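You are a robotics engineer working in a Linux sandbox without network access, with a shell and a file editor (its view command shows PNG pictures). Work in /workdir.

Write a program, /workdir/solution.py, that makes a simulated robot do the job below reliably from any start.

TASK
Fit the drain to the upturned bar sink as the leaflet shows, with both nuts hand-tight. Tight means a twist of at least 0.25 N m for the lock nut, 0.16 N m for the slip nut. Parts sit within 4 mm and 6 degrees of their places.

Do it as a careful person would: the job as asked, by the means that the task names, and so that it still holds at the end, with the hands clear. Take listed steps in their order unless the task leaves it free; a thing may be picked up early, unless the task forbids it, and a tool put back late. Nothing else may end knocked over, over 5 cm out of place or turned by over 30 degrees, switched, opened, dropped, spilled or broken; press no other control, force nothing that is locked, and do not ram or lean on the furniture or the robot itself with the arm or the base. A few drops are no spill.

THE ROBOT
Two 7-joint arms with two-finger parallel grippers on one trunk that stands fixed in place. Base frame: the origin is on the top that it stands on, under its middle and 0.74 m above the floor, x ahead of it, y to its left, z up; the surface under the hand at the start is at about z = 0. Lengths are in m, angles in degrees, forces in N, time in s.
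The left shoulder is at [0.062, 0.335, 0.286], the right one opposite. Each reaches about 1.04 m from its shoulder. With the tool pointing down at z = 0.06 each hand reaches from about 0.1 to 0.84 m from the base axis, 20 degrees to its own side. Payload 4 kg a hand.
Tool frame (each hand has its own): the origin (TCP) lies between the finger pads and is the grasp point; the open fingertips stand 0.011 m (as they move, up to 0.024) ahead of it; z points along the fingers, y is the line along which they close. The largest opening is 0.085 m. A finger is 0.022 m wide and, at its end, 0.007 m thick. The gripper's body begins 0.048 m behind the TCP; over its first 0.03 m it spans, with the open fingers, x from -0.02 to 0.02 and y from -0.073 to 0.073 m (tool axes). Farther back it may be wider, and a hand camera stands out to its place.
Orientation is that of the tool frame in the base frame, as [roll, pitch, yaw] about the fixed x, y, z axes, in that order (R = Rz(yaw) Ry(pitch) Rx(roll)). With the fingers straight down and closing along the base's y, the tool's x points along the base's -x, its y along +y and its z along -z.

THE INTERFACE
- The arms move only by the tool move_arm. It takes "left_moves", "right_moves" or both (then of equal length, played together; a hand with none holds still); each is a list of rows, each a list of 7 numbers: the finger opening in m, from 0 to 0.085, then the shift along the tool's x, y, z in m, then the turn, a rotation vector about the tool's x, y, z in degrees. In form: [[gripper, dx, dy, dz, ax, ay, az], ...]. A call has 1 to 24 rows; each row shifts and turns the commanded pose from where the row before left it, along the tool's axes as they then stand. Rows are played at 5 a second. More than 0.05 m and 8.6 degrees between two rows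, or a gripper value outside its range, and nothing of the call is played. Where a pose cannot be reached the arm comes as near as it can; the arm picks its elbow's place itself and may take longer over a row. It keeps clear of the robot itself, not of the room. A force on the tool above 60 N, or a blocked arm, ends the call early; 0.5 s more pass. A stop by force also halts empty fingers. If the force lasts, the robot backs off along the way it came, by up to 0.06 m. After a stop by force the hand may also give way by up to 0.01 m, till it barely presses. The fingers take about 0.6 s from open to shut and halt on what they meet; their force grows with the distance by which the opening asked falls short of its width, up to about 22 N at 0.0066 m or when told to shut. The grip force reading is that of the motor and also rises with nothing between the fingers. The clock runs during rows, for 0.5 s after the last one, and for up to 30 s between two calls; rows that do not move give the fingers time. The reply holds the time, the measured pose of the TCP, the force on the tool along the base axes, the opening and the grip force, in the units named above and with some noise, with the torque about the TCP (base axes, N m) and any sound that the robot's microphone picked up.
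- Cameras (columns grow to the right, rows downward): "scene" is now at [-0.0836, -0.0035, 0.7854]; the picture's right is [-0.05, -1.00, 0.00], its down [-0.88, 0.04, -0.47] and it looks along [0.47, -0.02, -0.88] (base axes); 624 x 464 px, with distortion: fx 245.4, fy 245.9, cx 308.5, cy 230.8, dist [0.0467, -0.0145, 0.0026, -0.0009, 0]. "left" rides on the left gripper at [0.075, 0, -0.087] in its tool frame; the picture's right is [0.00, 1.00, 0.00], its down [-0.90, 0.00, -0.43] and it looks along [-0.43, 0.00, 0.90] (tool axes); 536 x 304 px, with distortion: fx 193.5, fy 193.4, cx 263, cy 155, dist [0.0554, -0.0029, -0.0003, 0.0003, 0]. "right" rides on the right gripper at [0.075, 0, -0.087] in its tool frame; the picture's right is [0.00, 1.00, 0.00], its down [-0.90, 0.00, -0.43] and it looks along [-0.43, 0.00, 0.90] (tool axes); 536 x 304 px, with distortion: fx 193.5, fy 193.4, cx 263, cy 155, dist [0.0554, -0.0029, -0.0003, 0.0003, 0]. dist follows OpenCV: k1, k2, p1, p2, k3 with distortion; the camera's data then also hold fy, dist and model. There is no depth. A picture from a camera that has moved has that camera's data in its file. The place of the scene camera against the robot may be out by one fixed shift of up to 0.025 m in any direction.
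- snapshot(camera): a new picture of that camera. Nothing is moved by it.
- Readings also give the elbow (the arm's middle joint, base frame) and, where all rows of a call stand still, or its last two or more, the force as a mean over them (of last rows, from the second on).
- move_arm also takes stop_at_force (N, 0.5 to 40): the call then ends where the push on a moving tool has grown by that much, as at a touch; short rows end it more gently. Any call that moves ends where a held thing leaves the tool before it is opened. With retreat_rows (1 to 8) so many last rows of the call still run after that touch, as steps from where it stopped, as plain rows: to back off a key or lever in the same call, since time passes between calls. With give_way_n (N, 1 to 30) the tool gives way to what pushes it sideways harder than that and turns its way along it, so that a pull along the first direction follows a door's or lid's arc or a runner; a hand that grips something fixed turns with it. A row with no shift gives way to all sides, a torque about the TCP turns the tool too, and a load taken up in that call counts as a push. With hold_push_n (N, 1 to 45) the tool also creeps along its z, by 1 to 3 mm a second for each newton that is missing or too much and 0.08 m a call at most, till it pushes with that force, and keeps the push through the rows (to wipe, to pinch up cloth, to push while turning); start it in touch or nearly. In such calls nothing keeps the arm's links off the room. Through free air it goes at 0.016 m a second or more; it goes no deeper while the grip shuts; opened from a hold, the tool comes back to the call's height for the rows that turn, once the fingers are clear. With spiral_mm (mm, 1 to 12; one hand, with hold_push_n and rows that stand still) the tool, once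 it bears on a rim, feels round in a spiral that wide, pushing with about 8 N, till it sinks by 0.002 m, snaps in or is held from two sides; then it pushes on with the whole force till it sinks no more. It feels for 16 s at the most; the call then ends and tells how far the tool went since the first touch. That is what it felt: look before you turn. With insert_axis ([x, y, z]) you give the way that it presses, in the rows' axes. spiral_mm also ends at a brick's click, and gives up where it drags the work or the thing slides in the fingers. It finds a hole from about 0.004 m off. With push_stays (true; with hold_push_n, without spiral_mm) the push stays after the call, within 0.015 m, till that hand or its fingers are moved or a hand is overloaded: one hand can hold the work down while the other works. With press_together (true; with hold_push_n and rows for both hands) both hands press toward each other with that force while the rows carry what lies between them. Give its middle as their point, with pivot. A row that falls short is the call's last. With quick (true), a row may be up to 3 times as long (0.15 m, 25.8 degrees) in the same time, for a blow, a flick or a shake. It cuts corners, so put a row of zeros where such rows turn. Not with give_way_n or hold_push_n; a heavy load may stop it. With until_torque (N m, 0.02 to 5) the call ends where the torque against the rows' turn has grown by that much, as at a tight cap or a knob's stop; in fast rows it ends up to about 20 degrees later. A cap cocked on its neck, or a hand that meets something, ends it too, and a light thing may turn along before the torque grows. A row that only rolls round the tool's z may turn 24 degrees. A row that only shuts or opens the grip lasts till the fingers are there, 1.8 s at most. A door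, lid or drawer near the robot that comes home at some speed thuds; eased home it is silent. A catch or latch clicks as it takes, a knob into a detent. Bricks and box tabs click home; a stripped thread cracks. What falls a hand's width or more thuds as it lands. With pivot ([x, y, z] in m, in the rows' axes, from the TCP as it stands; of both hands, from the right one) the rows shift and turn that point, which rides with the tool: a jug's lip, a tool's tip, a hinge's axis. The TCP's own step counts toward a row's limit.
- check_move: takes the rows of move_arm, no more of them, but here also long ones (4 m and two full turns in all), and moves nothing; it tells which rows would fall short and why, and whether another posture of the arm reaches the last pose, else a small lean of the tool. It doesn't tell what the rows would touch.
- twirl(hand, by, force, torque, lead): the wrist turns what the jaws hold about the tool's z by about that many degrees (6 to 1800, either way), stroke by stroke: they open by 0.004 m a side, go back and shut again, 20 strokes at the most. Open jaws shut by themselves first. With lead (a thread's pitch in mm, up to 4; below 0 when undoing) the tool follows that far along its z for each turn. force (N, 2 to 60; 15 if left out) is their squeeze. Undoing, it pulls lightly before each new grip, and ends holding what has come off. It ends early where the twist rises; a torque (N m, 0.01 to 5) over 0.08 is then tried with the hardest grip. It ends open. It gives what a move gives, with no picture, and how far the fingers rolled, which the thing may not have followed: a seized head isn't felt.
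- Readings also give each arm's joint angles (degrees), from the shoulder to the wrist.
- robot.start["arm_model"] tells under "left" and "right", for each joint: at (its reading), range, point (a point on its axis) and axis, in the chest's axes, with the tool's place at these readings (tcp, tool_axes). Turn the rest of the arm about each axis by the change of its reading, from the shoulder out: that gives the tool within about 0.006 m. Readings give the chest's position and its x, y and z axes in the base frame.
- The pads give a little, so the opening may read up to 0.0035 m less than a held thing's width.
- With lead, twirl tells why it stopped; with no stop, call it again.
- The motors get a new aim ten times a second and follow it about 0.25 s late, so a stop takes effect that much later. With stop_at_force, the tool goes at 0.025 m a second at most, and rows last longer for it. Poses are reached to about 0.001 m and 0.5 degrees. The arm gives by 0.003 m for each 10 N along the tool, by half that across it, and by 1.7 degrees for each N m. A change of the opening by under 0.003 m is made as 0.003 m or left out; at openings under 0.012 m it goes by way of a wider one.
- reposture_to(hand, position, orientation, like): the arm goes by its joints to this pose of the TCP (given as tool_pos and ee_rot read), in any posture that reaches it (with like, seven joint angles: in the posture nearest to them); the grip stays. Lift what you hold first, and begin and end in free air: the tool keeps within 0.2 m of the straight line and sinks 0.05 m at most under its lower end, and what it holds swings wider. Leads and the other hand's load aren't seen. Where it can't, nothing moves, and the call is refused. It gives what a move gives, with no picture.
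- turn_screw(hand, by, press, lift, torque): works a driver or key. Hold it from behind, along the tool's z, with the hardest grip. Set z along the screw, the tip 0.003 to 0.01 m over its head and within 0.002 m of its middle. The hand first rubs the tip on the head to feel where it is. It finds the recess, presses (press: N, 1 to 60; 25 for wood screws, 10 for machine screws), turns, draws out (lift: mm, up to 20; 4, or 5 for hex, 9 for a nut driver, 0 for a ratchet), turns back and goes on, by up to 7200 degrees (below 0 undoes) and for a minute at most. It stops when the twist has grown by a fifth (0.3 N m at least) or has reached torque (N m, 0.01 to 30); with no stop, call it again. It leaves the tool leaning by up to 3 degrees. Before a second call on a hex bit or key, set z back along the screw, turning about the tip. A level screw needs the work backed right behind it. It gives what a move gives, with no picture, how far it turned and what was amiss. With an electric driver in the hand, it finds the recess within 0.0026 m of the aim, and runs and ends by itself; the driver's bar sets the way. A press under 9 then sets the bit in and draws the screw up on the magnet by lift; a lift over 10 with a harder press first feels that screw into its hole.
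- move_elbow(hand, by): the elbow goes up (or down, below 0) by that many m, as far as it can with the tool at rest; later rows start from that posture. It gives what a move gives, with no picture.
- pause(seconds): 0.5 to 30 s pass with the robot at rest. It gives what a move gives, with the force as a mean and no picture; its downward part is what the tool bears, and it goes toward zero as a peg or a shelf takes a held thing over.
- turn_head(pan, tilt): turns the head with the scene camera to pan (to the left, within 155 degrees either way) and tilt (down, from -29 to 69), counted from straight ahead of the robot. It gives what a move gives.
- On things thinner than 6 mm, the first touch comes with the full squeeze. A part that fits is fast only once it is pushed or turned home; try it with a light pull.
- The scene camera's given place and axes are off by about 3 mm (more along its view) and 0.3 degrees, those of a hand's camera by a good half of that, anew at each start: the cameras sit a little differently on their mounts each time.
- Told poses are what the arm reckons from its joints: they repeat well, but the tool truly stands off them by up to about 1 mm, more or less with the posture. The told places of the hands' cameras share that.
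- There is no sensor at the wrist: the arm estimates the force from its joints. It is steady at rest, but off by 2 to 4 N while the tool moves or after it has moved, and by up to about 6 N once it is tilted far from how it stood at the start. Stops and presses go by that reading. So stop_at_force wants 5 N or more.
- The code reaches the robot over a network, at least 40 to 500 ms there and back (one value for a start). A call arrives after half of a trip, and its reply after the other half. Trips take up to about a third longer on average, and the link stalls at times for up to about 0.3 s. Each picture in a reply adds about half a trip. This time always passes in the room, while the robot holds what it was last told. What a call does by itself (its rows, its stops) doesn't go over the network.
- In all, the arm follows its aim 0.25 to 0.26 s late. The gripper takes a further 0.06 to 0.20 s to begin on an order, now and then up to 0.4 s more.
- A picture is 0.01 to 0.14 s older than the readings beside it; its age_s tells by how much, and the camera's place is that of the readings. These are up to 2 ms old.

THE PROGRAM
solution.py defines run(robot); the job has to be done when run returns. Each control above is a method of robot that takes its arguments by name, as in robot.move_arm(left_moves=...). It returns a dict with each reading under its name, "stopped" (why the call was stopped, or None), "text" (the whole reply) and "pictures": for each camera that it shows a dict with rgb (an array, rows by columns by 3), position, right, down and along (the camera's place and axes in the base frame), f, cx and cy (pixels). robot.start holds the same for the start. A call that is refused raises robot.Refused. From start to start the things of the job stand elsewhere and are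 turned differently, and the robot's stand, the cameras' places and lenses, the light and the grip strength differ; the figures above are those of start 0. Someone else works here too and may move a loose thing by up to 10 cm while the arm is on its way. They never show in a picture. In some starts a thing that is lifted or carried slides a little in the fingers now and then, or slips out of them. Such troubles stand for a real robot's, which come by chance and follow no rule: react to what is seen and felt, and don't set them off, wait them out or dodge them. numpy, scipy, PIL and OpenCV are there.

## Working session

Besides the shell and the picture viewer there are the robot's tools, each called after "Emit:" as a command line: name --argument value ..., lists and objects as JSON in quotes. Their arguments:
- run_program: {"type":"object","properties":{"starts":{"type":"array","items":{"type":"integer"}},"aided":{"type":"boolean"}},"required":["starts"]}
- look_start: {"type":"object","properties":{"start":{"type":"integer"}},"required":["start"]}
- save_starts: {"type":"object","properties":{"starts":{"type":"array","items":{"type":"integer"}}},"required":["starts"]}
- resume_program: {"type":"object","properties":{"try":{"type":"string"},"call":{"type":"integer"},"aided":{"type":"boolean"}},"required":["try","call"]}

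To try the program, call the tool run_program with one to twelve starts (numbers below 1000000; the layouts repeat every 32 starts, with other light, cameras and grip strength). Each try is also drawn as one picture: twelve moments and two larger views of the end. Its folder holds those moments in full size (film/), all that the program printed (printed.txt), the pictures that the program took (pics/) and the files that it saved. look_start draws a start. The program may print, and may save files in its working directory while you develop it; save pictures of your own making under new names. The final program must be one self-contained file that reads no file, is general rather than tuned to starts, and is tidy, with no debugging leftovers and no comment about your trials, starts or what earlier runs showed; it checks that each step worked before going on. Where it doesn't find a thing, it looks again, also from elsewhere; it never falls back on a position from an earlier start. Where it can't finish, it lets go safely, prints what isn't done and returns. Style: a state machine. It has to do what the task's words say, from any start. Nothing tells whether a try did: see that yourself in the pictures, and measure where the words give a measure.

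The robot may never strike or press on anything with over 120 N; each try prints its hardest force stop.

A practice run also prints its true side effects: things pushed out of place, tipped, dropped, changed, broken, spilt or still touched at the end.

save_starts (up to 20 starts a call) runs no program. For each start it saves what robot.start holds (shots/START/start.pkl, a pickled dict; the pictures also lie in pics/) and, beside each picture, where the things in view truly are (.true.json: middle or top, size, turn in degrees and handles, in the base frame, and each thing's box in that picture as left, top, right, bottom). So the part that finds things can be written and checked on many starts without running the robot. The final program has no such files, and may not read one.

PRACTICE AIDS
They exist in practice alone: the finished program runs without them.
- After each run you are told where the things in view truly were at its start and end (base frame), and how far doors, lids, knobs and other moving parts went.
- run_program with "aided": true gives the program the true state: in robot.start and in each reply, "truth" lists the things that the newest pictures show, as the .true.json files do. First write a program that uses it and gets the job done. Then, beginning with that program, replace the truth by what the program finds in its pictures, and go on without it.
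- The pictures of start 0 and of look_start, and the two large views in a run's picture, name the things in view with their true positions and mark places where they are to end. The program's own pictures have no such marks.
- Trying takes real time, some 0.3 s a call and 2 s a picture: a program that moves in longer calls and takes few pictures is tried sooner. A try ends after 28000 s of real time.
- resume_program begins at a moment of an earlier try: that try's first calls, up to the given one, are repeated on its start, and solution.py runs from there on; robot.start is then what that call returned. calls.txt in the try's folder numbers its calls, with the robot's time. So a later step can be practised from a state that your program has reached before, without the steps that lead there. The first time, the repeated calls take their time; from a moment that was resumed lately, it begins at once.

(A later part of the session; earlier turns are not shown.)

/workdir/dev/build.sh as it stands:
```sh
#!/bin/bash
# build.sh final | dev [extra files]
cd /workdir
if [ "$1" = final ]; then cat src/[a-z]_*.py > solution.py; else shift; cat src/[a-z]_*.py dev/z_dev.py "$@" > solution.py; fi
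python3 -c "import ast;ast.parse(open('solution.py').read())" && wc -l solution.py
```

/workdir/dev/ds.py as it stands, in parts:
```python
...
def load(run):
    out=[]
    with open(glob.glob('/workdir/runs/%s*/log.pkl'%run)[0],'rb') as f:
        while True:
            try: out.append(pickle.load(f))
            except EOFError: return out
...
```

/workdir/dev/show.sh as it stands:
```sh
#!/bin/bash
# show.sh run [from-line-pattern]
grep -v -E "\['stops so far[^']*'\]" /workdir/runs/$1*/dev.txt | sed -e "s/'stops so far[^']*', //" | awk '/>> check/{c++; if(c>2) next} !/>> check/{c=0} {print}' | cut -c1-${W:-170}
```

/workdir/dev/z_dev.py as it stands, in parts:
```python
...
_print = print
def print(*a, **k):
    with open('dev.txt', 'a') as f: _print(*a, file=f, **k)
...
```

```bash
cd /workdir && cat src/g_job.py
```

```text
# ---------------------------------------------------------------------------- the job

YAWS = range(0, 360, 15)
LEANS = range(-48, 49, 8)
MOST_SLANT = 36             # of the hand to a part that it puts on
FLAT_LEAN = 55              # of the hand at a ring that lies flat
HOVER = 0.025               # of a held part over the drain, while the camera lines them up
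MOST_STEPS = 80             # states entered for one part before the job is given up
LOCK_TORQUE = 0.38
LONG_STROKE, SHORT_STROKE = (90, 0.3), (30, 0.4)    # swing, and the torque at which it ends early
STROKE_LEAN, STROKE_OPENING = 45, 0.072


def jaw_pose(base, yaw, lean, width, grip, rise=0.0022):
    """The tool pose that closes on the axis of base with the fingertips grip above it.

    Leaning fingertips cross the axis no more than rise above their low corner."""
    R, side, slope = attitude(yaw, lean), (1 if lean >= 0 else -1), np.radians(abs(lean))
    inset = min(PAD_WIDTH / 2 * np.cos(slope), rise / max(np.tan(slope), 1e-6))
    corner = grip * UP - side * inset * heading(yaw)
    return base.carrying(Pose(corner - R @ [-side * PAD_WIDTH / 2, 0, fingertip(width)], R))


def views(target, distance, leans, yaws=YAWS):
    """Tool poses whose camera looks at the target from that distance."""
    attitudes = [attitude(yaw, lean) for lean in leans for yaw in yaws]
    return [Pose(target - R @ (CAMERA + distance * CAMERA_VIEW), R) for R in attitudes]


def differ(pose, other, shift, tilt):
    return length(pose.p - other.p) > shift or angle_between(pose.axis, other.axis) > tilt


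def sidelong(part, slant):
    """Whether the slip nut is held so that the palm passes beside the tailpiece, not over it."""
    return (np.abs(slant - STROKE_LEAN) < 7) & (part is SLIP_NUT)


def awkward(part, slant):
    """Whether a part that is held at this slant has to be taken anew before it is put on."""
    return (np.abs(slant) > MOST_SLANT) & (part not in RINGS) & ~sidelong(part, slant)


def ring_grasps(room, part, pose, footings):
    """Pinches of a ring's wall, and a cost for each.

    Where it lies on the ground, only the corners of steeply leaning fingers catch its edges."""
    frame, poses, costs = Pose(pose.p, tipped_to(pose.axis)), [], []
    for spoke, cost in zip(SPOKES, footings):
        wall, within = frame.outward(np.outer([WALL, WALL - 0.025], heading(spoke)))
        leans = LEANS if wall[2] - room.ground(within) > 0.012 else [FLAT_LEAN] + [0] * (part is GASKET)
        for side, lean in itertools.product((-90, 90), leans):
            poses.append(jaw_pose(Pose(wall, frame.R), spoke + side, lean, part.width, 0.0, 0.0008))
            costs.append(cost + 3 * (leans is not LEANS))
    return poses, np.array(costs)


def lip_grasps(pose):
    """Pinches of the upturned shell's lip, leaning so far that the wrist can turn it over."""
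    frame = Pose(pose.p, tipped_to(-pose.axis))
    poses = [jaw_pose(Pose(frame.outward(WALL * heading(spoke)), frame.R), spoke + side, lean,
                      WALL_WIDTH, -0.007, 0.005)
             for spoke in SPOKES if abs(frame.R[2] @ heading(spoke)) < 0.2
             for side in (-90, 90) for lean in (62, 52)]
    return poses, np.zeros(len(poses))


def round_grasps(part, pose):
    """Grasps across a part that stands, stands on its head or lies on its side, and their costs."""
    yaws, leans, grip = YAWS, LEANS, part.grip
    if upright(pose) or part is SHELL:
        base = Pose(pose.p, tipped_to(pose.axis))
    elif pose.axis[2] < -0.7:
        base = Pose(pose.outward(part.height * UP), tipped_to(-pose.axis))
        leans, grip = (60, 50, 30, 0), 0.03 if part is TAILPIECE else 0.002
    else:
        middle = pose.outward(part.height / 2 * UP)
        base = Pose(middle, np.eye(3))
        yaws, leans, grip = bearing(pose.axis) + np.array([0, 180]), range(-50, 61, 10), -0.012
    rise = 0.0008 if part is WASHER else 0.0022       # its spigot is short
    poses = [jaw_pose(base, yaw, lean, span(part, pose), grip, rise) for yaw in yaws for lean in leans]
    return poses, np.zeros(len(poses))


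class Job:
    """The state machine. Each state is a method that gives the next state."""

    def __init__(self, robot):
        self.link = Link(robot)
        self.arms = [Arm(self.link, name) for name in HANDS]
        self.room = Room([arm.shoulder for arm in self.arms], robot.start["head pan, tilt"][0])
        for arm, other in zip(self.arms, self.arms[::-1]):
            arm.room, arm.other = self.room, other
        self.arm = self.arms[0]     # the arm at work
        self.tight = set()
        self.missed = set()         # parts that a whole search did not turn up
        self.footings = None        # how well the present ring can be pinched at each of SPOKES
        self.witness = None         # the picture in which the present part was last seen
        self.attempts = []          # part and tool pose of each failed grasp and of each placing
        self.ghosts = []            # part and place of each sighting that a closer look belied

    @property
    def undone(self):
        return [part for part in PARTS
                if part not in (self.tight if part in TIGHT_SEAT else self.room.fitted)]

    @property
    def part(self):
        return self.undone[0]

    def run(self):
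        state, steps = self.survey, Counter()
        while self.undone and state != self.finish and steps[self.part] < MOST_STEPS:
            steps[self.part] += 1
            try:
                state = state()
            except Setback as setback:
                print(f"Setback: {setback}.")
                state = self.recover
        self.finish()

    # ---- choosing an arm and a pose

    def choose(self, poses, extra=lambda arm: 0.0, arms=None, margin=ROOMY, **context):
        """Take the arm that suits one of these poses best. Gives its best poses in order."""
        options = []
        for arm in arms or self.arms:
            cost = (arm.burden(poses, margin, alone=True, **context) + extra(arm)
                    + np.array([arm.aim.apart(pose)[1] for pose in poses]) / 300)
            order = [k for k in np.argsort(cost)[:8] if np.isfinite(cost[k])]
            if order:
                options.append((cost[order[0]] + 0.5 * (arm is not self.arm), arm, order))
        if not options:
            raise NoWay("neither hand can get to where it is needed")
        _, self.arm, order = min(options, key=rating)
        places = [poses[order[0]].p, poses[order[0]].outward(-WRIST * UP)]
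        if not self.park(self.arm.other, places):       # the arm at work may bar its way
            self.park(self.arm)
            self.park(self.arm.other, places)
        return [poses[k] for k in order]

    def wariness(self, poses):
        """A cost for tool poses that are like those at which the present part was tried before."""
        return np.array([sum(6 * np.all(np.less(pose.apart(tried), (0.03, 25)))
                             for part, tried in self.attempts if part is self.part) for pose in poses])

    def park(self, arm, places=()):
        """Take an arm away from the sink and the other arm's work at places. Tells if it went."""
        other = arm.other
        reaches = np.array([self.room.sink.p, other.aim.p, *places]) - other.shoulder
        bearings, spans = np.array(sorted((bearing(reach), length(reach[:2])) for reach in reaches)).T
        busy = np.vstack([other.shoulder + np.linspace(0, np.interp(a, bearings, spans) * heading(a), 6)
                          for a in [*bearings, *np.arange(bearings[0], bearings[-1], 15)]])[:, :2]

        def crowding(pose):
            wrist = pose.outward(-WRIST * UP)
            taken = np.vstack([np.linspace(arm.elbows(wrist), wrist, 4), pose.p])[:, :2]
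            return excess(0.42 - length(taken[:, None] - busy).min(axis=1), 0.08).sum()

        poses = [arm.from_polar(around, out, 0.38, 0, 0)
                 for around in range(-135, 136, 15) for out in (0.17, 0.25, 0.33, 0.41)]
        cost = arm.burden(poses, ROOMY, alone=True) + [
            crowding(pose) + length(pose.p - arm.shoulder) + length(pose.p - arm.aim.p) for pose in poses]
        if arm.aim.p[2] < 0.35 or crowding(arm.aim) > cost.min() + 0.3:
            try:
                arm.travel([poses[k] for k in np.argsort(cost)[:5]])
            except NoWay:
                return False
        return True

    def look(self, target, distance, leans=(25, 10, 0), arms=None, yaws=YAWS):
        """A picture of the target from a hand's camera, at that distance if there is room."""
        poses = [pose for more in (0, 0.07, 0.2) for pose in views(target, distance + more, leans, yaws)]
        costs = [self.room.behind_sink(target + circle(0.04, 0), eye).sum()
                 + 120 * (length(eye - target) - distance)
                 for eye in (pose.outward(CAMERA) for pose in poses)]
        goals = self.choose(poses, lambda arm: costs, arms, opening=WIDEST)
        if not self.arm.calibrated:
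            self.calibrate()
        self.arm.travel(goals, opening=WIDEST)
        picture = self.arm.picture()
        self.room.note(picture)
        return picture

    def calibrate(self):
        """Look at the sink's pads from three sides, to learn how the hand's camera sits."""
        arm, room, pictures = self.arm, self.room, []
        outward = bearing(room.sink.p - arm.shoulder)
        for side in (-80, 0, 80):
            poses = views(room.sink.p, max(0.24, room.stack_top() + 0.03), (25, 12, 0),
                          outward + side + np.array([0, -20, 20]))
            cost = arm.burden(poses, ROOMY, WIDEST)
            if np.isfinite(cost.min()):
                arm.travel([poses[k] for k in np.argsort(cost)[:3]], opening=WIDEST)
                pictures.append(arm.picture())
                room.note(pictures[-1])
        mount = mount_error(room, pictures)
        if mount is not None:
            arm.mount, arm.calibrated = mount, True

    def find_sink(self, picture, held=()):
        if not locate_sink(self.room, picture, held):
            raise Setback("the sink does not show under the hand")

    def scene_picture(self, pan=None):
        if pan is not None:
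            self.link.call("turn_head", pan=float(np.clip(pan, -100, 100)), tilt=60.0)
            self.room.pan = self.link.readings["head pan, tilt"][0]
        return Picture(self.link.call("snapshot", camera="scene")["pictures"]["scene"], np.zeros(6))

    def note_waiting(self, picture):
        """Update where the later parts are, as far as a hand's picture shows them."""
        room = self.room
        for part in self.undone[1:]:
            if part in room.fitted:
                continue
            known = room.loose.get(part)
            pose = known and sight(room, picture, part, known.p, 0.04)
            pose = pose or sight(room, picture, part, picture.camera.p, 0.45)
            if pose:
                room.loose[part], room.last_seen[part] = pose, pose.p
            elif known and picture.shows_table(known.outward(part.cloud)):
                del room.loose[part]
        room.note(picture)

    # ---- the states

    def survey(self):
        """Find the sink and the parts, with the arms out of the way."""
        pictures = itertools.chain((self.scene_picture(pan) for pan in (None, 0, -35, 35)),
                                   (arm.picture() for arm in self.arms))
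        picture = next((p for p in pictures if locate_sink(self.room, p)), None)
        if picture is None:
            print("The sink is nowhere to be seen.")
            return self.finish
        self.room.note(picture)
        for arm in sorted(self.arms, key=lambda arm: length(arm.aim.p - arm.shoulder)):
            self.park(arm)
        pictures = (picture, self.scene_picture())
        self.room.note(pictures[1])
        for part in PARTS:
            match, pose = max((best_match(self.room, picture, part) for picture in pictures),
                              key=rating)
            if match > FAR_MATCH:
                self.room.loose[part], self.room.last_seen[part] = pose, pose.p
        return self.find

    def leads(self, part):
        """Places at which to look for a part, the likely ones first."""
        room, shun = self.room, []
        near = room.last_seen.get(part, room.sink.p)
        if part in room.last_seen:
            yield near
            shun.append(near)
        for pan in (None, bearing(near), bearing(near) - 45, bearing(near) + 45):
            for arm in (self.arm, self.arm.other):
                self.park(arm, [near])
            pose = sight(room, self.scene_picture(pan), part, thorough=pan is not None, shun=shun)
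            if pose:
                yield pose.p
                shun.append(pose.p)
        places = room.cells[6::14, 6::14].reshape(-1, 3)
        places = places[(room.inside(places) > 0.03) & (room.beside_sink(places) > 0)]
        yield from [room.sink.p, *places[np.argsort(length(places - near))]]

    def search(self, picture, near, reach, witness=None):
        """Search a hand's picture thoroughly for the present part. Gives match and pose."""
        ghosts = [place for part, place in self.ghosts if part is self.part]
        shun = [place for place in ghosts if sum(length(np.array(ghosts) - place) < 0.02) > 1]
        return best_match(self.room, picture, self.part, near, reach, True, shun, witness)

    def spot(self, picture, near, reach):
        """Note the present part if it shows in a picture, and in a second one if there is doubt."""
        part, room = self.part, self.room
        match, pose = self.search(picture, near, reach)
        if match > CLOSE_MATCH and doubtful(pose):
            room.loose[part], witness = pose, picture
            try:
                picture = self.look(pose.p, 0.29, yaws=witness.hand.yaw + np.arange(60, 301, 15))
            finally:
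                del room.loose[part]
            match, pose = self.search(picture, pose.p, 0.2, witness)
        if match < CLOSE_MATCH:
            return None
        self.note_found(picture, pose)
        self.note_waiting(picture)
        return pose

    def find(self):
        """Get a close look at the next part."""
        part, room = self.part, self.room
        room.loose.pop(part, None)
        for lead in self.leads(part):
            over_sink = room.beside_sink(lead * [1, 1, 0]) < 0
            target = np.array([*lead[:2], min(lead[2], room.stack_top()) if over_sink else 0.0])
            with suppress(NoWay):
                picture = self.look(target, 0.29)
                if over_sink:
                    locate_sink(room, picture)
                if self.spot(picture, target, 0.22):
                    return self.fetch
        print(f"The {part.name} is nowhere to be seen.")
        if part in self.missed:
            return self.finish
        self.missed.add(part)
        self.ghosts.clear()
        return self.check

    def note_found(self, picture, pose):
        room = self.room
< truncated lines 311-409 >
...o([arm.aim.moved(-0.0028 * UP)])
        elif touched:
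            arm.rise(0.002)
        else:
            arm.settle(grasp)

    def set_aside(self):
        """Put the part down to take it anew; see meanwhile to what it was to rest on."""
        try:
            self.put_on_clearing()
        except NoWay:
            self.put_below()
        return self.check if self.part in PERCHED else self.find

    def put_on_clearing(self):
        """Put the held part on a clear spot of the table, as nearly upright as the hand can."""
        arm, part, poses, costs = self.arm, self.arm.load, [], []
        leans = {np.clip(arm.slant, -most, most) for most in (75, 65, 57, 50, 40, 20)}
        spots = self.room.clearings(arm.aim.p, arm.shoulder)[:24:3]
        for spot, lean, yaw, gap in itertools.product(spots, leans, range(0, 360, 30), (0.002, 0.012)):
            R = attitude(yaw, lean)
            poses.append(Pose(lying(part, spot, R @ arm.held.axis).p + gap * UP - R @ arm.held.p, R))
            costs.append(abs(arm.slant - lean) / 2 + 100 * gap + 3 * length(spot - arm.aim.p))
        if not poses:
            raise NoWay("there is no clear spot on the table")
        goals = self.choose(poses, lambda arm: np.array(costs), [arm], SNUG)
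        above = arm.travel([goal.moved(0.04 * UP) for goal in goals],
                           lambda goal: [backed(goal.moved(-0.04 * UP), by) for by in (0, STANDOFF)])
        self.put_down(above.moved(-0.041 * UP))

    def put_below(self):
        """Put the held part down where the hand is, and be wary of this grasp from now on."""
        goal = self.arm.aim.moved(-self.arm.pose.outward(self.arm.held.p)[2] * UP)
        self.attempts.append((self.part, goal))
        self.put_down(goal)

    def put_down(self, goal):
        arm, part = self.arm, self.arm.load
        arm.feel_toward(goal, force=6)
        self.room.loose[part] = arm.pose.carrying(arm.held)
        self.room.last_seen[part] = self.room.loose[part].p
        arm.release(arm.opening + 0.024)
        arm.go([backed(arm.aim, STANDOFF)], step=0.015)

    def over_outlet(self, yaw, z):
        """The tool pose that holds the part upright on the outlet's axis, its foot at z."""
        R = attitude(yaw, self.arm.slant)
        return Pose(self.room.on_outlet(z).p - R @ self.arm.held.p, R)

    def release_height(self, yaw):
        """How far down the held part can be taken before the hand would meet the drain."""
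        part, level = self.part, self.over_outlet(yaw, 0.0)
        if part in RINGS:
            return 0.159 - level.outward(gripper_blocks(part.width)[0])[:, 2].min()
        if sidelong(part, self.arm.slant):
            return part.seat
        palm = level.outward([[-0.02, 0, PALM], [0.02, 0, PALM]])[:, 2].min()
        return max(part.seat, self.room.stack_top() + 0.005 - palm)

    def blindness(self):
        """For each of YAWS, a cost if the hand's camera would see little of the sink's pads.

        A low camera in line with them has the part in the way, a high one across them the fingers."""
        slant, pads = self.arm.slant, bearing(self.room.sink.R[:, 0])
        worst = np.cos(np.radians(np.array(YAWS) - pads + 90 * (slant > 0)))
        return excess(np.abs(worst) - 0.7, 0.08) * (not -10 < slant < 25)

    def line_up(self, yaw, refit):
        """Bring the held part over the outlet, as the hand's camera shows them both.

        Gives the last picture."""
        arm = self.arm
        for _ in range(4):
            picture = arm.picture()
            arm.held = refit(picture, self.part, arm.held)
            self.find_sink(picture, [(self.part, arm.pose.carrying(arm.held))])
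            goal = self.over_outlet(yaw, self.room.stack_top() + HOVER)
            if length((goal.p - arm.pose.p)[:2]) < 0.008 and arm.pose.apart(goal)[1] < 3:
                break
            arm.settle(goal)
        return picture

    def carry(self):
        """Take the held part over the outlet."""
        arm = self.arm
        poses = [self.over_outlet(yaw, self.room.stack_top() + HOVER) for yaw in YAWS]
        goals = self.choose(poses, lambda arm: self.blindness() + self.wariness(poses), [arm], SNUG)
        arm.travel(goals, lambda goal: [self.over_outlet(goal.yaw, self.release_height(goal.yaw))])
        self.attempts.append((self.part, arm.aim))
        return self.slip_over if sidelong(self.part, arm.slant) else self.lower

    def lower(self):
        """Lower the held part onto the outlet; where it catches, try again a little aside."""
        arm, part, yaw, top = self.arm, self.part, self.arm.aim.yaw, self.room.stack_top()
        for shift in [np.zeros(3), *circle(0.0012, 0, 4), *circle(0.0022, 0, 6)]:
            self.line_up(yaw, fit_held)
            lowest = self.release_height(yaw)
            arm.settle(self.over_outlet(yaw, top + 0.009).moved(shift))
            press = 0.004 * (lowest == part.seat)
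            arm.feel_toward(self.over_outlet(yaw, lowest - press).moved(shift), force=7, step=0.003)
            if arm.pose.outward(arm.held.p)[2] < lowest + 0.004:
                return self.leave
            arm.go([self.over_outlet(yaw, top + 0.015)], step=0.01)
        print(f"The {part.name} does not go on as it is held.")
        return self.set_aside

    def slip_over(self):
        """Pass the slip nut down the tailpiece, which may stand a little aside, onto its thread."""
        arm, yaw, top = self.arm, self.arm.aim.yaw, self.room.stack_top()
        picture = self.line_up(yaw, fit_from_above)
        offset = tube_offset(self.room, picture, picture.hand.carrying(arm.held))
        if offset is None:
            raise Setback("the tailpiece does not show under the slip nut")
        arm.settle(self.over_outlet(yaw, top - 0.005).moved(offset))
        arm.feel_toward(self.over_outlet(yaw, SLIP_NUT.seat - 0.004), force=7, step=0.003)
        if arm.pose.outward(arm.held.p)[2] > SLIP_NUT.seat + 0.015:
            raise Setback("the slip nut caught on the tailpiece")
        return self.leave

    def leave(self):
        """Let the part go on the outlet and lift the hand off it."""
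        arm, part = self.arm, self.part
        self.room.last_seen[part] = self.room.on_outlet(part.seat).p
        arm.release(0.017 if part in RINGS else arm.opening + 0.014)
        self.lift_clear(part.seat + part.height)
        return self.check

    def lift_clear(self, top=0.0):
        tips = self.arm.aim.outward(np.vstack(gripper_blocks(self.arm.jaws)[:2]))[:, 2].min()
        self.arm.rise(max(self.room.stack_top(), top) + 0.025 - tips)

    def check(self):
        """See whether the present part sits in its place, and whether the one before still does."""
        part, room = self.part, self.room
        room.loose.pop(part, None)
        room.fitted[part] = part.seat       # so that the hand keeps clear of it
        try:
            picture = self.look(room.on_outlet(part.seat).p, 0.22, (-22, -12))
        finally:
            del room.fitted[part]
        locate_sink(room, picture)
        pose = fit_seated(room, picture, part)
        if pose:
            self.note_found(picture, pose)
        pose = pose or self.spot(picture, room.sink.p, 0.15)
        if pose and seated(room, part, pose):
            del room.loose[part]
            room.fitted[part] = part.seat
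            return self.next_step()
        print(f"The {part.name} is not in its place.")
        if part in PERCHED and not (pose and room.on_drain(part, pose)):
            below = PARTS[PARTS.index(part) - 1]
            there = fit_seated(room, picture, below)
            if there is None or not seated(room, below, there):
                del room.fitted[below]
                room.last_seen[below] = room.on_outlet(below.seat).p
                return self.check
        return self.fetch if pose else self.find

    def next_step(self):
        if self.part not in self.room.fitted:
            return self.find
        return self.tighten_lock_nut if self.part is LOCK_NUT else self.tighten_slip_nut

    def fetch(self):
        """Choose how to deal with the present part where it was found."""
        part, pose = self.part, self.room.loose[self.part]
        round_outlet = length((pose.p - self.room.sink.p)[:2]) < 0.021 and pose.p[2] < OUTLET_TOP
        return self.press_ring if part in RINGS and round_outlet else self.pick

    def press_ring(self):
        """Press the high side of a cocked ring down the outlet's cone, with the fingers shut."""
        part, room = self.part, self.room
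        ring = room.loose.pop(part)
        spoke = bearing(-ring.axis)
        high = ring.p + tipped_to(ring.axis) @ ((WALL + 0.007) * heading(spoke))
        low = room.on_outlet(part.seat - 0.002).p + (WALL + 0.007) * heading(spoke)

        def path(yaw):
            return [Pose(point + fingertip(0) * UP, attitude(yaw))
                    for point in (np.array([*high[:2], OUTLET_TOP + 0.02]), high + 0.012 * UP, low)]

        goals = self.choose([path(spoke + side)[0] for side in (0, 180)], margin=SNUG, opening=0.002)
        yaw = self.arm.travel(goals, lambda goal: path(goal.yaw), opening=0.002).yaw
        for pose in path(yaw)[1:]:
            if self.arm.feel_toward(pose, force=12):
                break
        self.lift_clear()
        return self.check

    def run_down(self, rolled):
        """Note that the present nut was turned. Tells whether it may be right down by now."""
        nut, fitted = self.part, self.room.fitted
        fitted[nut] = max(fitted[nut] - PITCH * rolled / 360, TIGHT_SEAT[nut])
        return fitted[nut] < TIGHT_SEAT[nut] + 0.002

    def tighten_lock_nut(self):
        """Run the lock nut down from above, a turn at a time, till it is tight."""
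        room, tight = self.room, TIGHT_SEAT[LOCK_NUT]

        def grip_at(yaw, lift=0.0):
            z = max(room.fitted[LOCK_NUT] + 0.0028, tight + 0.0042)
            return jaw_pose(room.on_outlet(z + lift), yaw, 0, LOCK_NUT.width, 0)

        goals = self.choose([grip_at(yaw, 0.04) for yaw in YAWS], margin=SNUG, opening=0.075,
                            extra=lambda arm: [abs(wrap(yaw - bearing(room.sink.p - arm.shoulder))) / 40
                                               for yaw in YAWS])
        arm = self.arm
        yaw = arm.travel(goals, lambda goal: [grip_at(goal.yaw)], opening=0.075).yaw
        for _ in range(8):
            self.find_sink(arm.picture())
            arm.settle(grip_at(yaw, min(max(arm.pose.p[2] - grip_at(yaw).p[2], 0), 0.02)))
            if arm.feel_toward(grip_at(yaw), force=10):
                raise Setback("the fingers met something on the way to the lock nut")
            rolled, stopped = arm.twirl(360, LOCK_TORQUE)
            if self.run_down(rolled) and stopped:
                self.lift_clear()
                self.tight.add(LOCK_NUT)
                return self.find
        del room.fitted[LOCK_NUT]
        raise Setback("the lock nut does not come tight")

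    def stroke_arc(self, first, lean, swing=LONG_STROKE[0]):
        base = self.room.on_outlet(max(self.room.fitted[SLIP_NUT] - 0.002, TIGHT_SEAT[SLIP_NUT]))
        return [jaw_pose(base, yaw, lean, SLIP_NUT.width, 0.0025)
                for yaw in first - np.arange(0, swing + 1, 7.5)]

    def tighten_slip_nut(self):
        """Turn the slip nut by strokes from the side, as the tailpiece stands in the way above."""
        arcs = [self.stroke_arc(yaw, lean) for yaw in YAWS for lean in (STROKE_LEAN, -STROKE_LEAN)]

        def ways_in(arms=None):
            return self.choose([backed(arc[0], 0.06) for arc in arcs], arms=arms, margin=SNUG,
                               opening=STROKE_OPENING, extra=lambda arm: [
                                   arm.burden(arc, 0.0, STROKE_OPENING, SLIP_NUT, True).max()
                                   for arc in arcs])

        ways_in()
        arm = self.arm
        self.find_sink(self.look(self.room.sink.p, 0.32, (0, -12, -22), [arm]))
        start = arm.travel(ways_in([arm]), lambda goal: self.stroke_arc(goal.yaw, goal.lean),
                           opening=STROKE_OPENING)
        arm.settle(backed(self.stroke_arc(start.yaw, start.lean)[0], 0.05))
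        if arm.feel_toward(self.stroke_arc(start.yaw, start.lean)[0], force=10):
            raise Setback("the fingers met something on the way to the slip nut")
        stops = 0
        for _ in range(40):
            # The torque reading drifts over a long swing, so two short ones have to bear a stop out.
            swing, torque = SHORT_STROKE if stops else LONG_STROKE
            arc = self.stroke_arc(start.yaw, start.lean, swing)
            arm.settle(arc[0])
            rolled, stopped = arm.stroke(arc, SLIP_NUT.width, torque)
            arm.set_jaws(STROKE_OPENING)
            stops = stops + 1 if self.run_down(rolled) and stopped else 0
            if stops == 3:
                arm.go([backed(arm.aim, 0.06)], step=0.015)
                self.tight.add(SLIP_NUT)
                return self.finish
            arm.go([pose for pose in arc[::-1] if wrap(pose.yaw - arm.aim.yaw) > -1] or arc[:1])
        del room.fitted[SLIP_NUT]
        raise Setback("the slip nut does not come tight")

    def free_hand(self):
        """Open the hand a little if it carries nothing, and draw it back from the work."""
        arm = self.arm
        arm.aim = arm.pose
        if not arm.load:
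            arm.set_jaws(max(arm.opening + 0.008, arm.jaws))
        if self.at_drain():
            self.lift_clear()
        elif arm.aim.p[2] < 0.1:
            arm.withdraw()

    def at_drain(self):
        return length((self.arm.aim.p - self.room.sink.p)[:2]) < 0.1

    def recover(self):
        """Free the hand after a setback, and go on from how things stand."""
        part, room = self.part, self.room
        if not room.last_seen:
            return self.survey
        with suppress(Setback):
            self.free_hand()
        if self.arm.load:
            return self.set_aside
        if part in room.fitted and room.fitted[part] < part.seat - 0.001:       # on its thread
            return self.next_step()
        return self.check if self.at_drain() or part in room.fitted else self.find

    def finish(self):
        """Put down what is held, take the hands away and say how things stand."""
        if self.room.sink:
            for put in (self.put_on_clearing, self.put_below):
                with suppress(Setback):
                    if self.arm.load:
                        put()
            with suppress(Setback):
                self.free_hand()
            for arm in (self.arm, self.arm.other, self.arm):
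                with suppress(Setback):
                    self.park(arm)
        for part in self.undone:
            print(f"Not done: the {part.name} is not {'tight' if part in self.room.fitted else 'fitted'}.")
        if not self.undone:
            print("The drain is fitted and both nuts are tight.")


def run(robot):
    Job(robot).run()
```

```bash
cd /workdir && W=220 dev/show.sh 100_start7 | awk '/DROP slip nut/{f=1} f' | head -60; ls runs/100_start7 runs/100_start7/film
```

```text
   ## DROP slip nut from [ 0.218 -0.207  0.314]
Setback: the slip nut slipped out of the jaws.
== recover [slip nut] call 586 t=1170
== check [slip nut] call 588 t=1172
    593 left travel [0.277 0.205 0.38 ] yaw -30 lean 0 q [32, -9, 2, 101, 0, 88, 0]
    597 right travel [ 0.313 -0.273  0.297] yaw -60 lean -12 q [-12, -1, -12, 111, -11, 77, -57]
    598 locate_sink True [291.2, -235.8] yaw 134.6 err [0.2, -0.8]
    598 fit_seated slip nut None true [0.218, -0.213, 0.138] [0.126, 0.15] tilt 7 yaw -122.0
    598 best_match slip nut e3 0.96 at [217.5, -211.8, 127.5] tilt 6 err [-1.2, 1.3, -3.0] (true tilt 7)
     >> 601 move_arm ['the right upper arm leant on something, up to 24 N', 'stopped in row 2 (right hand): the arm was blocked (upper arm on something outside); the commanded pose is now']
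Setback: the right arm was stopped: stopped in row 2 (right hand): the arm was blocked (upper arm on something outside); the commanded pose is now the measured one.
== recover [slip nut] call 601 t=1194
     >> 603 move_arm ['the right upper arm leant on something, up to 5 N', 'stops so far: 1']
== check [slip nut] call 603 t=1196
     >> 605 move_arm ['the right upper arm leant on something, up to 38 N', 'hardest press of base, trunk or arm so far: 37 N', 'stops so far: 1']
     >> 606 move_arm ['hardest press of base, trunk or arm so far: 37 N', 'stops so far: 1']
     >> 607 move_arm ['hardest press of base, trunk or arm so far: 37 N', 'stops so far: 1']
    607 right travel [ 0.321 -0.206  0.297] yaw 45 lean -12 q [18, 8, -12, 102, 5, 82, 13]
    608 locate_sink True [291.1, -236.3] yaw 134.8 err [0.1, -1.3]
    608 fit_seated slip nut None true [0.218, -0.213, 0.138] [0.126, 0.15] tilt 7 yaw -122.0
    608 best_match slip nut e3 0.88 at [216.7, -215.3, 127.0] tilt 0 err [-1.3, -2.3, -3.5] (true tilt 7)
     >> 610 move_arm ['hardest press of base, trunk or arm so far: 37 N', 'stops so far: 1']
     >> 611 move_arm ['hardest press of base, trunk or arm so far: 37 N', 'stops so far: 1']
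    611 right travel [ 0.204 -0.167  0.302] yaw 105 lean 0 q [26, -12, -17, 118, -4, 74, 63]
    612 best_match slip nut W e3 0.91 at [218.1, -216.1, 127.0] tilt 0 err [0.1, -3.1, -3.5] (true tilt 7)
The slip nut is not in its place.
    612 fit_seated tailpiece [0.0, 0.0, 0.0] tilt 0 true [0.292, -0.235, 0.233] [0.195, 0.271] tilt 0 yaw 117.0
== fetch [slip nut] call 612 t=1207
== pick [slip nut] call 612 t=1207
     >> 614 move_arm ['hardest press of base, trunk or arm so far: 37 N', 'stops so far: 1']
     >> 615 move_arm ['hardest press of base, trunk or arm so far: 37 N', 'stops so far: 1']
     >> 616 reposture_to ['hardest press of base, trunk or arm so far: 37 N', 'stops so far: 1']
     >> 617 reposture_to ['hardest press of base, trunk or arm so far: 37 N', 'stops so far: 1']
     >> 618 move_arm ['hardest press of base, trunk or arm so far: 37 N', 'stops so far: 1']
    618 right travel [ 0.265 -0.685  0.38 ] yaw -60 lean 0 q [-58, 13, 3, 78, -1, 89, 1]
     >> 620 move_arm ['hardest press of base, trunk or arm so far: 37 N', 'stops so far: 1']
     >> 621 move_arm ['hardest press of base, trunk or arm so far: 37 N', 'stops so far: 1']
     >> 622 move_arm ['hardest press of base, trunk or arm so far: 37 N', 'stops so far: 1']
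    622 left travel [ 0.165 -0.202  0.21 ] yaw -15 lean 40 q [95, 35, -8, 92, 52, 63, -115]
    623 again 0.93 at [218.9, -214.2, 127.0] tilt 0 err [0.9, -1.2, -3.5] (true tilt 7)
     >> 624 move_arm ['hardest press of base, trunk or arm so far: 37 N', 'stops so far: 1']
     >> 625 move_arm ['hardest press of base, trunk or arm so far: 37 N', 'stops so far: 1']
     >> 626 move_arm ['hardest press of base, trunk or arm so far: 37 N', 'stops so far: 1']
    626 left feel_toward False left [0.2, 0.4, 0.2] F [1.0, -0.6, -1.8]
     >> 627 move_arm ['hardest press of base, trunk or arm so far: 37 N', 'stops so far: 1']
    628 again 0.80 at [218.7, -213.9, 127.0] tilt 0 err [0.7, -0.9, -3.5] (true tilt 7)
     >> 629 move_arm ['hardest press of base, trunk or arm so far: 37 N', 'stops so far: 1']
    629 left grasp opening 0.0578 force 22.5 held [-10.9, 0.0, 24.2] slant 40
     >> 631 move_arm ['hardest press of base, trunk or arm so far: 37 N', 'stops so far: 1']
== carry [slip nut] call 631 t=1241
     >> 633 move_arm ['hardest press of base, trunk or arm so far: 37 N', 'stops so far: 1']
     >> 634 move_arm ['hardest press of base, trunk or arm so far: 37 N', 'stops so far: 1']
    634 left travel [ 0.284 -0.234  0.321] yaw -15 lean 40 q [82, 31, -8, 76, 46, 68, -90]
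== slip_over [slip nut] call 634 t=1246
    635 fit_from_above kept at [290.8, -236.8, 296.2] tilt 0 err [0.8, -0.7, -3.3] (true tilt 7)
    635 locate_sink True [292.1, -235.4] yaw 134.8 err [1.1, -0.4]
    635 tube_offset [1.0, 0.2, -0.0]
     >> 636 move_arm ['hardest press of base, trunk or arm so far: 37 N', 'stops so far: 1']
     >> 637 move_arm ['hardest press of base, trunk or arm so far: 37 N', 'stops so far: 1']
     >> 638 move_arm ['hardest press of base, trunk or arm so far: 37 N', 'stops so far: 1']
runs/100_start7:
calls.txt
dev.txt
film
film.png
log.pkl
pics
printed.txt
solution.py

runs/100_start7/film:
00_0s.png
01_152s.png
02_387s.png
03_955s.png
04_1508s.png
05_1815s.png
06_2482s.png
07_2772s.png
08_3341s.png
09_4003s.png
10_4022s.png
11_4403s.png
```

```bash
cd /workdir && python3 - <<'E'
import pickle
L=pickle.load(open('runs/100_start7/log.pkl','rb'))
print(type(L),len(L))
x=L[598]
print(type(x), x.keys() if isinstance(x,dict) else [type(i) for i in x])
E
sed -n 596,612p runs/100_start7/calls.txt | cut -c1-250; cat dev/z_dev.py | head -80
```

```text
<class 'dict'> 14
596 1186.3 s move_arm
597 1187.3 s move_arm
598 1187.6 s snapshot
599 1188.7 s check_move
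600 1192.7 s move_arm
601 1193.9 s move_arm
602 1194.9 s move_arm
603 1195.9 s move_arm
604 1196.4 s check_move
605 1198.9 s move_arm
606 1200.5 s move_arm
607 1201.5 s move_arm
608 1201.9 s snapshot
609 1202.8 s check_move
610 1206.1 s move_arm
611 1207.1 s move_arm
612 1207.4 s snapshot


# ======== development harness
import pickle, time, traceback
_print = print
def print(*a, **k):
    with open('dev.txt', 'a') as f: _print(*a, file=f, **k)
DEV = dict(truth={}, n=0, job=None, log=[], state='')
_call = Link.call
def call(self, control, **a):
    r = _call(self, control, **a)
    DEV['n'] += 1
    if control == 'snapshot':
        DEV['truth'] = {t['name'].replace('flanged ', ''): t for t in r.get('truth', [])}
    elif control != 'check_move':
        ex = [l for l in r['text'].split('\n') if not l.startswith(('clock','left_','right_','chest','head pan','taken','left joints','right joints'))]
        if ex: print('     >>', DEV['n'], control, [e[:110] for e in ex])
    elif 'fall short' in r['text']:
        print('     >> check', r['text'][-150:].replace('\n', ' '))
    return r
Link.call = call
_pinit = Picture.__init__
def pinit(self, data, mount, hand=None, opening=None):
    _pinit(self, data, mount, hand, opening)
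    job = DEV['job']; self.truth = DEV['truth']
    ok, jpg = cv2.imencode('.png', data['rgb'])
    d = {k: v for k, v in data.items() if k != 'rgb'}
    rec = dict(n=DEV['n'], state=DEV['state'], data=d, png=jpg, mount=mount, hand=None if hand is None else (hand.p, hand.R), opening=opening, truth=self.truth,
               part=job.undone[0].name if job.undone else None, arm=job.arm.name, load=bool(job.arm.load), held=None if job.arm.held is None else (job.arm.held.p, job.arm.held.R),
               sink=None if job.room.sink is None else (job.room.sink.p, job.room.sink.R), fitted={p.name: z for p, z in job.room.fitted.items()})
    with open('log.pkl', 'ab') as f: pickle.dump(rec, f)
Picture.__init__ = pinit
def mm(v): return np.round(np.asarray(v) * 1000, 1).tolist()
def err(part, pose, picture):
    t = picture.truth.get(part.name)
    s = 'at %s tilt %.0f' % (mm(pose.p), angle_between(pose.axis, UP))
    if t: s += ' err %s (true tilt %s)' % (mm(pose.outward(part.height / 2 * UP) - t['centre']), t['tilt'])
    return s
def hook(name, show):
    f = globals()[name]
    def g(*a, **k):
        r = f(*a, **k); s = show(r, *a, **k)
        if s: print('   ', DEV['n'], name, s)
        return r
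    globals()[name] = g
def _sink(r, room, picture, held=()):
    t = picture.truth.get('bar sink')
    return '%s %s yaw %.1f' % (r, mm(room.sink.p[:2]) if room.sink else None, bearing(room.sink.R[:, 0]) if room.sink else 0) + (' err %s' % mm(room.sink.p[:2] - t['centre'][:2]) if t and r else '')
hook('locate_sink', _sink)
hook('mount_error', lambda r, room, v: 'NONE (does not show)' if r is None else '%d views %s %s sink %s' % (len(v), mm(r[:3]), np.round(r[3:], 2), mm(room.sink.p[:2])))
def _best(r, room, picture, part, near=None, reach=0, thorough=False, shun=(), witness=None):
    m, pose = r; mine = part is DEV['job'].part
    t = picture.truth.get(part.name)
    good = pose is not None and t and length(pose.outward(part.height / 2 * UP) - t['centre']) < (0.01 if picture.hand is not None else 0.04)
    if not mine and (m < (0.6 if picture.hand is not None else 0.4) or good or not picture.truth): return
    return '%s e%d %.2f %s' % (part.name + ' W' * bool(witness), 1 + 2 * thorough, m, err(part, pose, picture) if pose else (t and (t['centre'], t['tilt'])))
hook('best_match', _best)
_again = Job.look_again
def again(self, picture, sure, enough):
    m, p = fit_resting(self.room, picture, self.part, self.room.loose[self.part])
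    print('   ', DEV['n'], 'again %.2f' % m, err(self.part, p, picture))
    return _again(self, picture, sure, enough)
Job.look_again = again
def _held(r, picture, part, held):
    pose = picture.hand.carrying(r)
    return 'kept ' + err(part, pose, picture) if r is held else 'SLIDE %s %.1f  %s' % (mm(r.p - held.p), angle_between(r.axis, held.axis), err(part, pose, picture))
hook('fit_held', _held)
def _seat(r, room, picture, part):
    t = picture.truth.get(part.name)
    return '%s %s' % (part.name, r and '%s tilt %.0f' % (mm(r.p - room.on_outlet(part.seat).p), angle_between(r.axis, UP))) + (' true %s %s tilt %s yaw %s' % (t['centre'], t['foot_top_z'], t['tilt'], t['yaw']) if t else '')
hook('fit_seated', _seat)
def method(cls, name, show):
    f = getattr(cls, name)
    def g(self, *a, **k):
        r = f(self, *a, **k); print('   ', DEV['n'], self.name, name, show(self, r, *a, **k)); return r
    setattr(cls, name, g)
method(Arm, 'travel', lambda s, r, *a, **k: '%s yaw %.0f lean %.0f q %s' % (np.round(r.p, 3), wrap(r.yaw), r.lean, np.round(s.reading('joint angles')).astype(int).tolist()))
method(Arm, 'feel_toward', lambda s, r, goal, *a, **k: '%s left %s F %s' % (r, mm(goal.p - s.pose.p), s.reading('wrist_force')) + (' foot %.4f' % s.pose.outward(s.held.p)[2] if s.load else ''))
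method(Arm, 'grasp', lambda s, r, *a: 'opening %.4f force %s held %s slant %.0f' % (s.opening, s.reading('grasp_force'), mm(s.held.p), s.slant))
method(Arm, 'stroke', lambda s, r, *a: '%.0f %s opening %.4f Mz %s F %s q %s' % (r[0], r[1], s.opening, s.reading('moment')[2], s.reading('wrist_force'), np.round(s.joints[4:]).astype(int).tolist()))Traceback (most recent call last):
  File "<stdin>", line 4, in <module>
KeyError: 598
```

View /workdir/runs/100_start7/film.png

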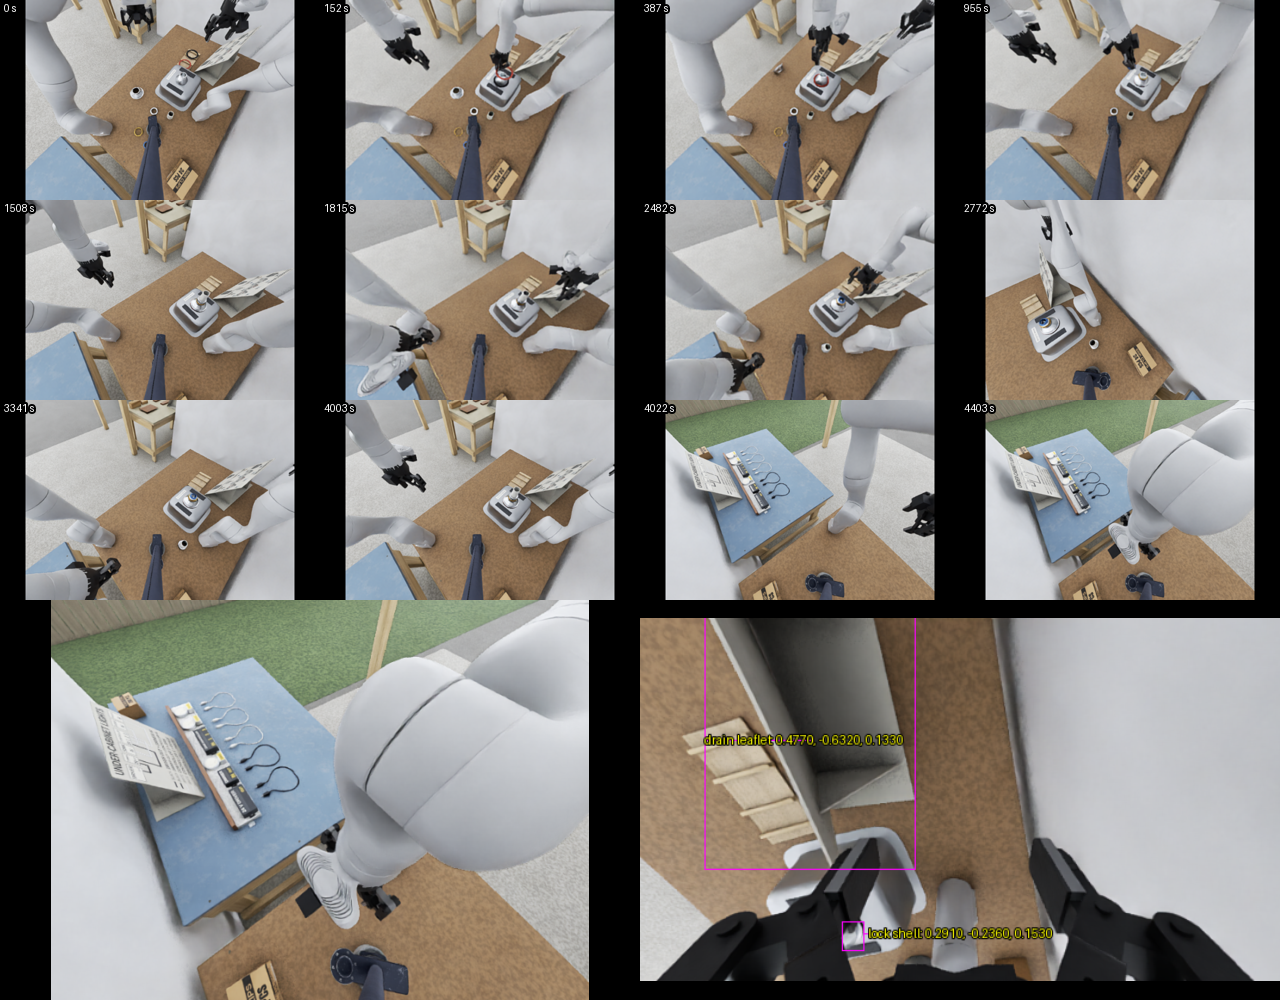

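```bash
cd /workdir && cat dev/x15.py; cat > dev/x26.py <<'E'


def run(robot):
    s = robot.start
    for k in ("right_tool_pos", "right_ee_rot", "right_joint angles", "right_elbow", "text"):
        _print(k, s.get(k))
E
dev/build.sh dev dev/x26.py; python3 - <<'E'
import pickle
f=open('/workdir/runs/100_start7/log.pkl','rb')
while True:
    try: r=pickle.load(f)
    except EOFError: break
    if 590<r['n']<615: print(r['n'], r['state'], r['arm'], r['hand'][0] if r['hand'] else None)
E
```

```text
def run(robot):
    s = robot.start
    _print(s.get('text'))
    for k in ('right_tool_pos', 'right_ee_rot', 'right_elbow', 'right_joint angles'): _print(k, s.get(k))
2276 solution.py
598 check right [ 0.3119 -0.2726  0.2974]
608 check right [ 0.3206 -0.2057  0.2966]
612 check right [ 0.2036 -0.1673  0.3008]
```

Emit:
resume_program --try "100_start7" --call 601 --aided true

```text
start 7: the program ran to its end; ended at 1194 s after 0 calls; force stops 0; side effects: none; picture: runs/101_start7/film.png
truly, at the start (base frame, m): rubber gasket middle [0.611, -0.431, 0.02], turned 137.0 degrees; friction ring middle [0.511, -0.339, 0.019], turned 137.0 degrees; lock shell middle [0.302, 0.1, 0.021], turned 107.0 degrees; tailpiece washer middle [-0.087, 0.061, 0.006], turned -74.0 degrees; flanged tailpiece middle [0.078, -0.126, 0.038], turned 55.0 degrees; lock nut middle [0.003, 0.108, 0.005], turned -31.0 degrees; slip nut middle [0.131, -0.016, 0.008], turned 176.0 degrees; bar sink middle [0.29, -0.233, 0.097], turned 135.0 degrees
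truly, at the end (base frame, m): rubber gasket middle [0.29, -0.235, 0.129], turned 134.0 degrees; friction ring middle [0.292, -0.235, 0.131], turned 133.0 degrees; lock shell middle [0.291, -0.235, 0.153], turned -85.0 degrees; tailpiece washer middle [0.292, -0.235, 0.196], turned -77.0 degrees; flanged tailpiece middle [0.292, -0.235, 0.233], turned 117.0 degrees; lock nut middle [0.291, -0.235, 0.178], turned -55.0 degrees; slip nut middle [0.218, -0.213, 0.138], turned -122.0 degrees; bar sink middle [0.291, -0.235, 0.097], turned 135.0 degrees
right_tool_pos [0.2322, -0.2674, 0.3059]
right_ee_rot [-179.6, -21.2, 48.2]
right_joint angles [8.7, -30.7, 9.1, 130.3, -12.2, 66.3, 51.6]
right_elbow [-0.1511, -0.368, 0.6481]
text clock: 1193.9
left_tool_pos: [0.2762, 0.2051, 0.3799]
left_ee_rot: [-180.0, 0.2, -29.9]
left_wrist_force: [-0.3, 0.1, -1.3]
left_moment: [0.02, 0.11, -0.04]
left_opening: 0.0079
left_grasp_force: 0.2
left_joint angles: [32.1, -8.7, 1.9, 101.0, 0.3, 87.9, -0.4]
left_elbow: [0.009, 0.3681, 0.7019]
right_tool_pos: [0.2322, -0.2674, 0.3059]
right_ee_rot: [-179.6, -21.2, 48.2]
right_wrist_force: [0.2, 0.1, 1.2]
right_moment: [-0.05, -0.06, 0.2]
right_opening: 0.0851
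right_grasp_force: 0.0
right_joint angles: [8.7, -30.7, 9.1, 130.3, -12.2, 66.3, 51.6]
right_elbow: [-0.1511, -0.368, 0.6481]
right joints allow a turn about the tool's z of: [320.0, -240.0]
the right upper arm leant on something, up to 24 N
chest position: [-0.0, 0.0001, 0.2858]
chest axes: [[1.0, 0.0, 0.0], [0.0, 1.0, 0.0], [0.0, 0.0, 1.0]]
head pan, tilt: [-8.3, 68.1]
stops so far: 1
stopped in row 2 (right hand): the arm was blocked (upper arm on something outside); the commanded pose is now the measured one
```

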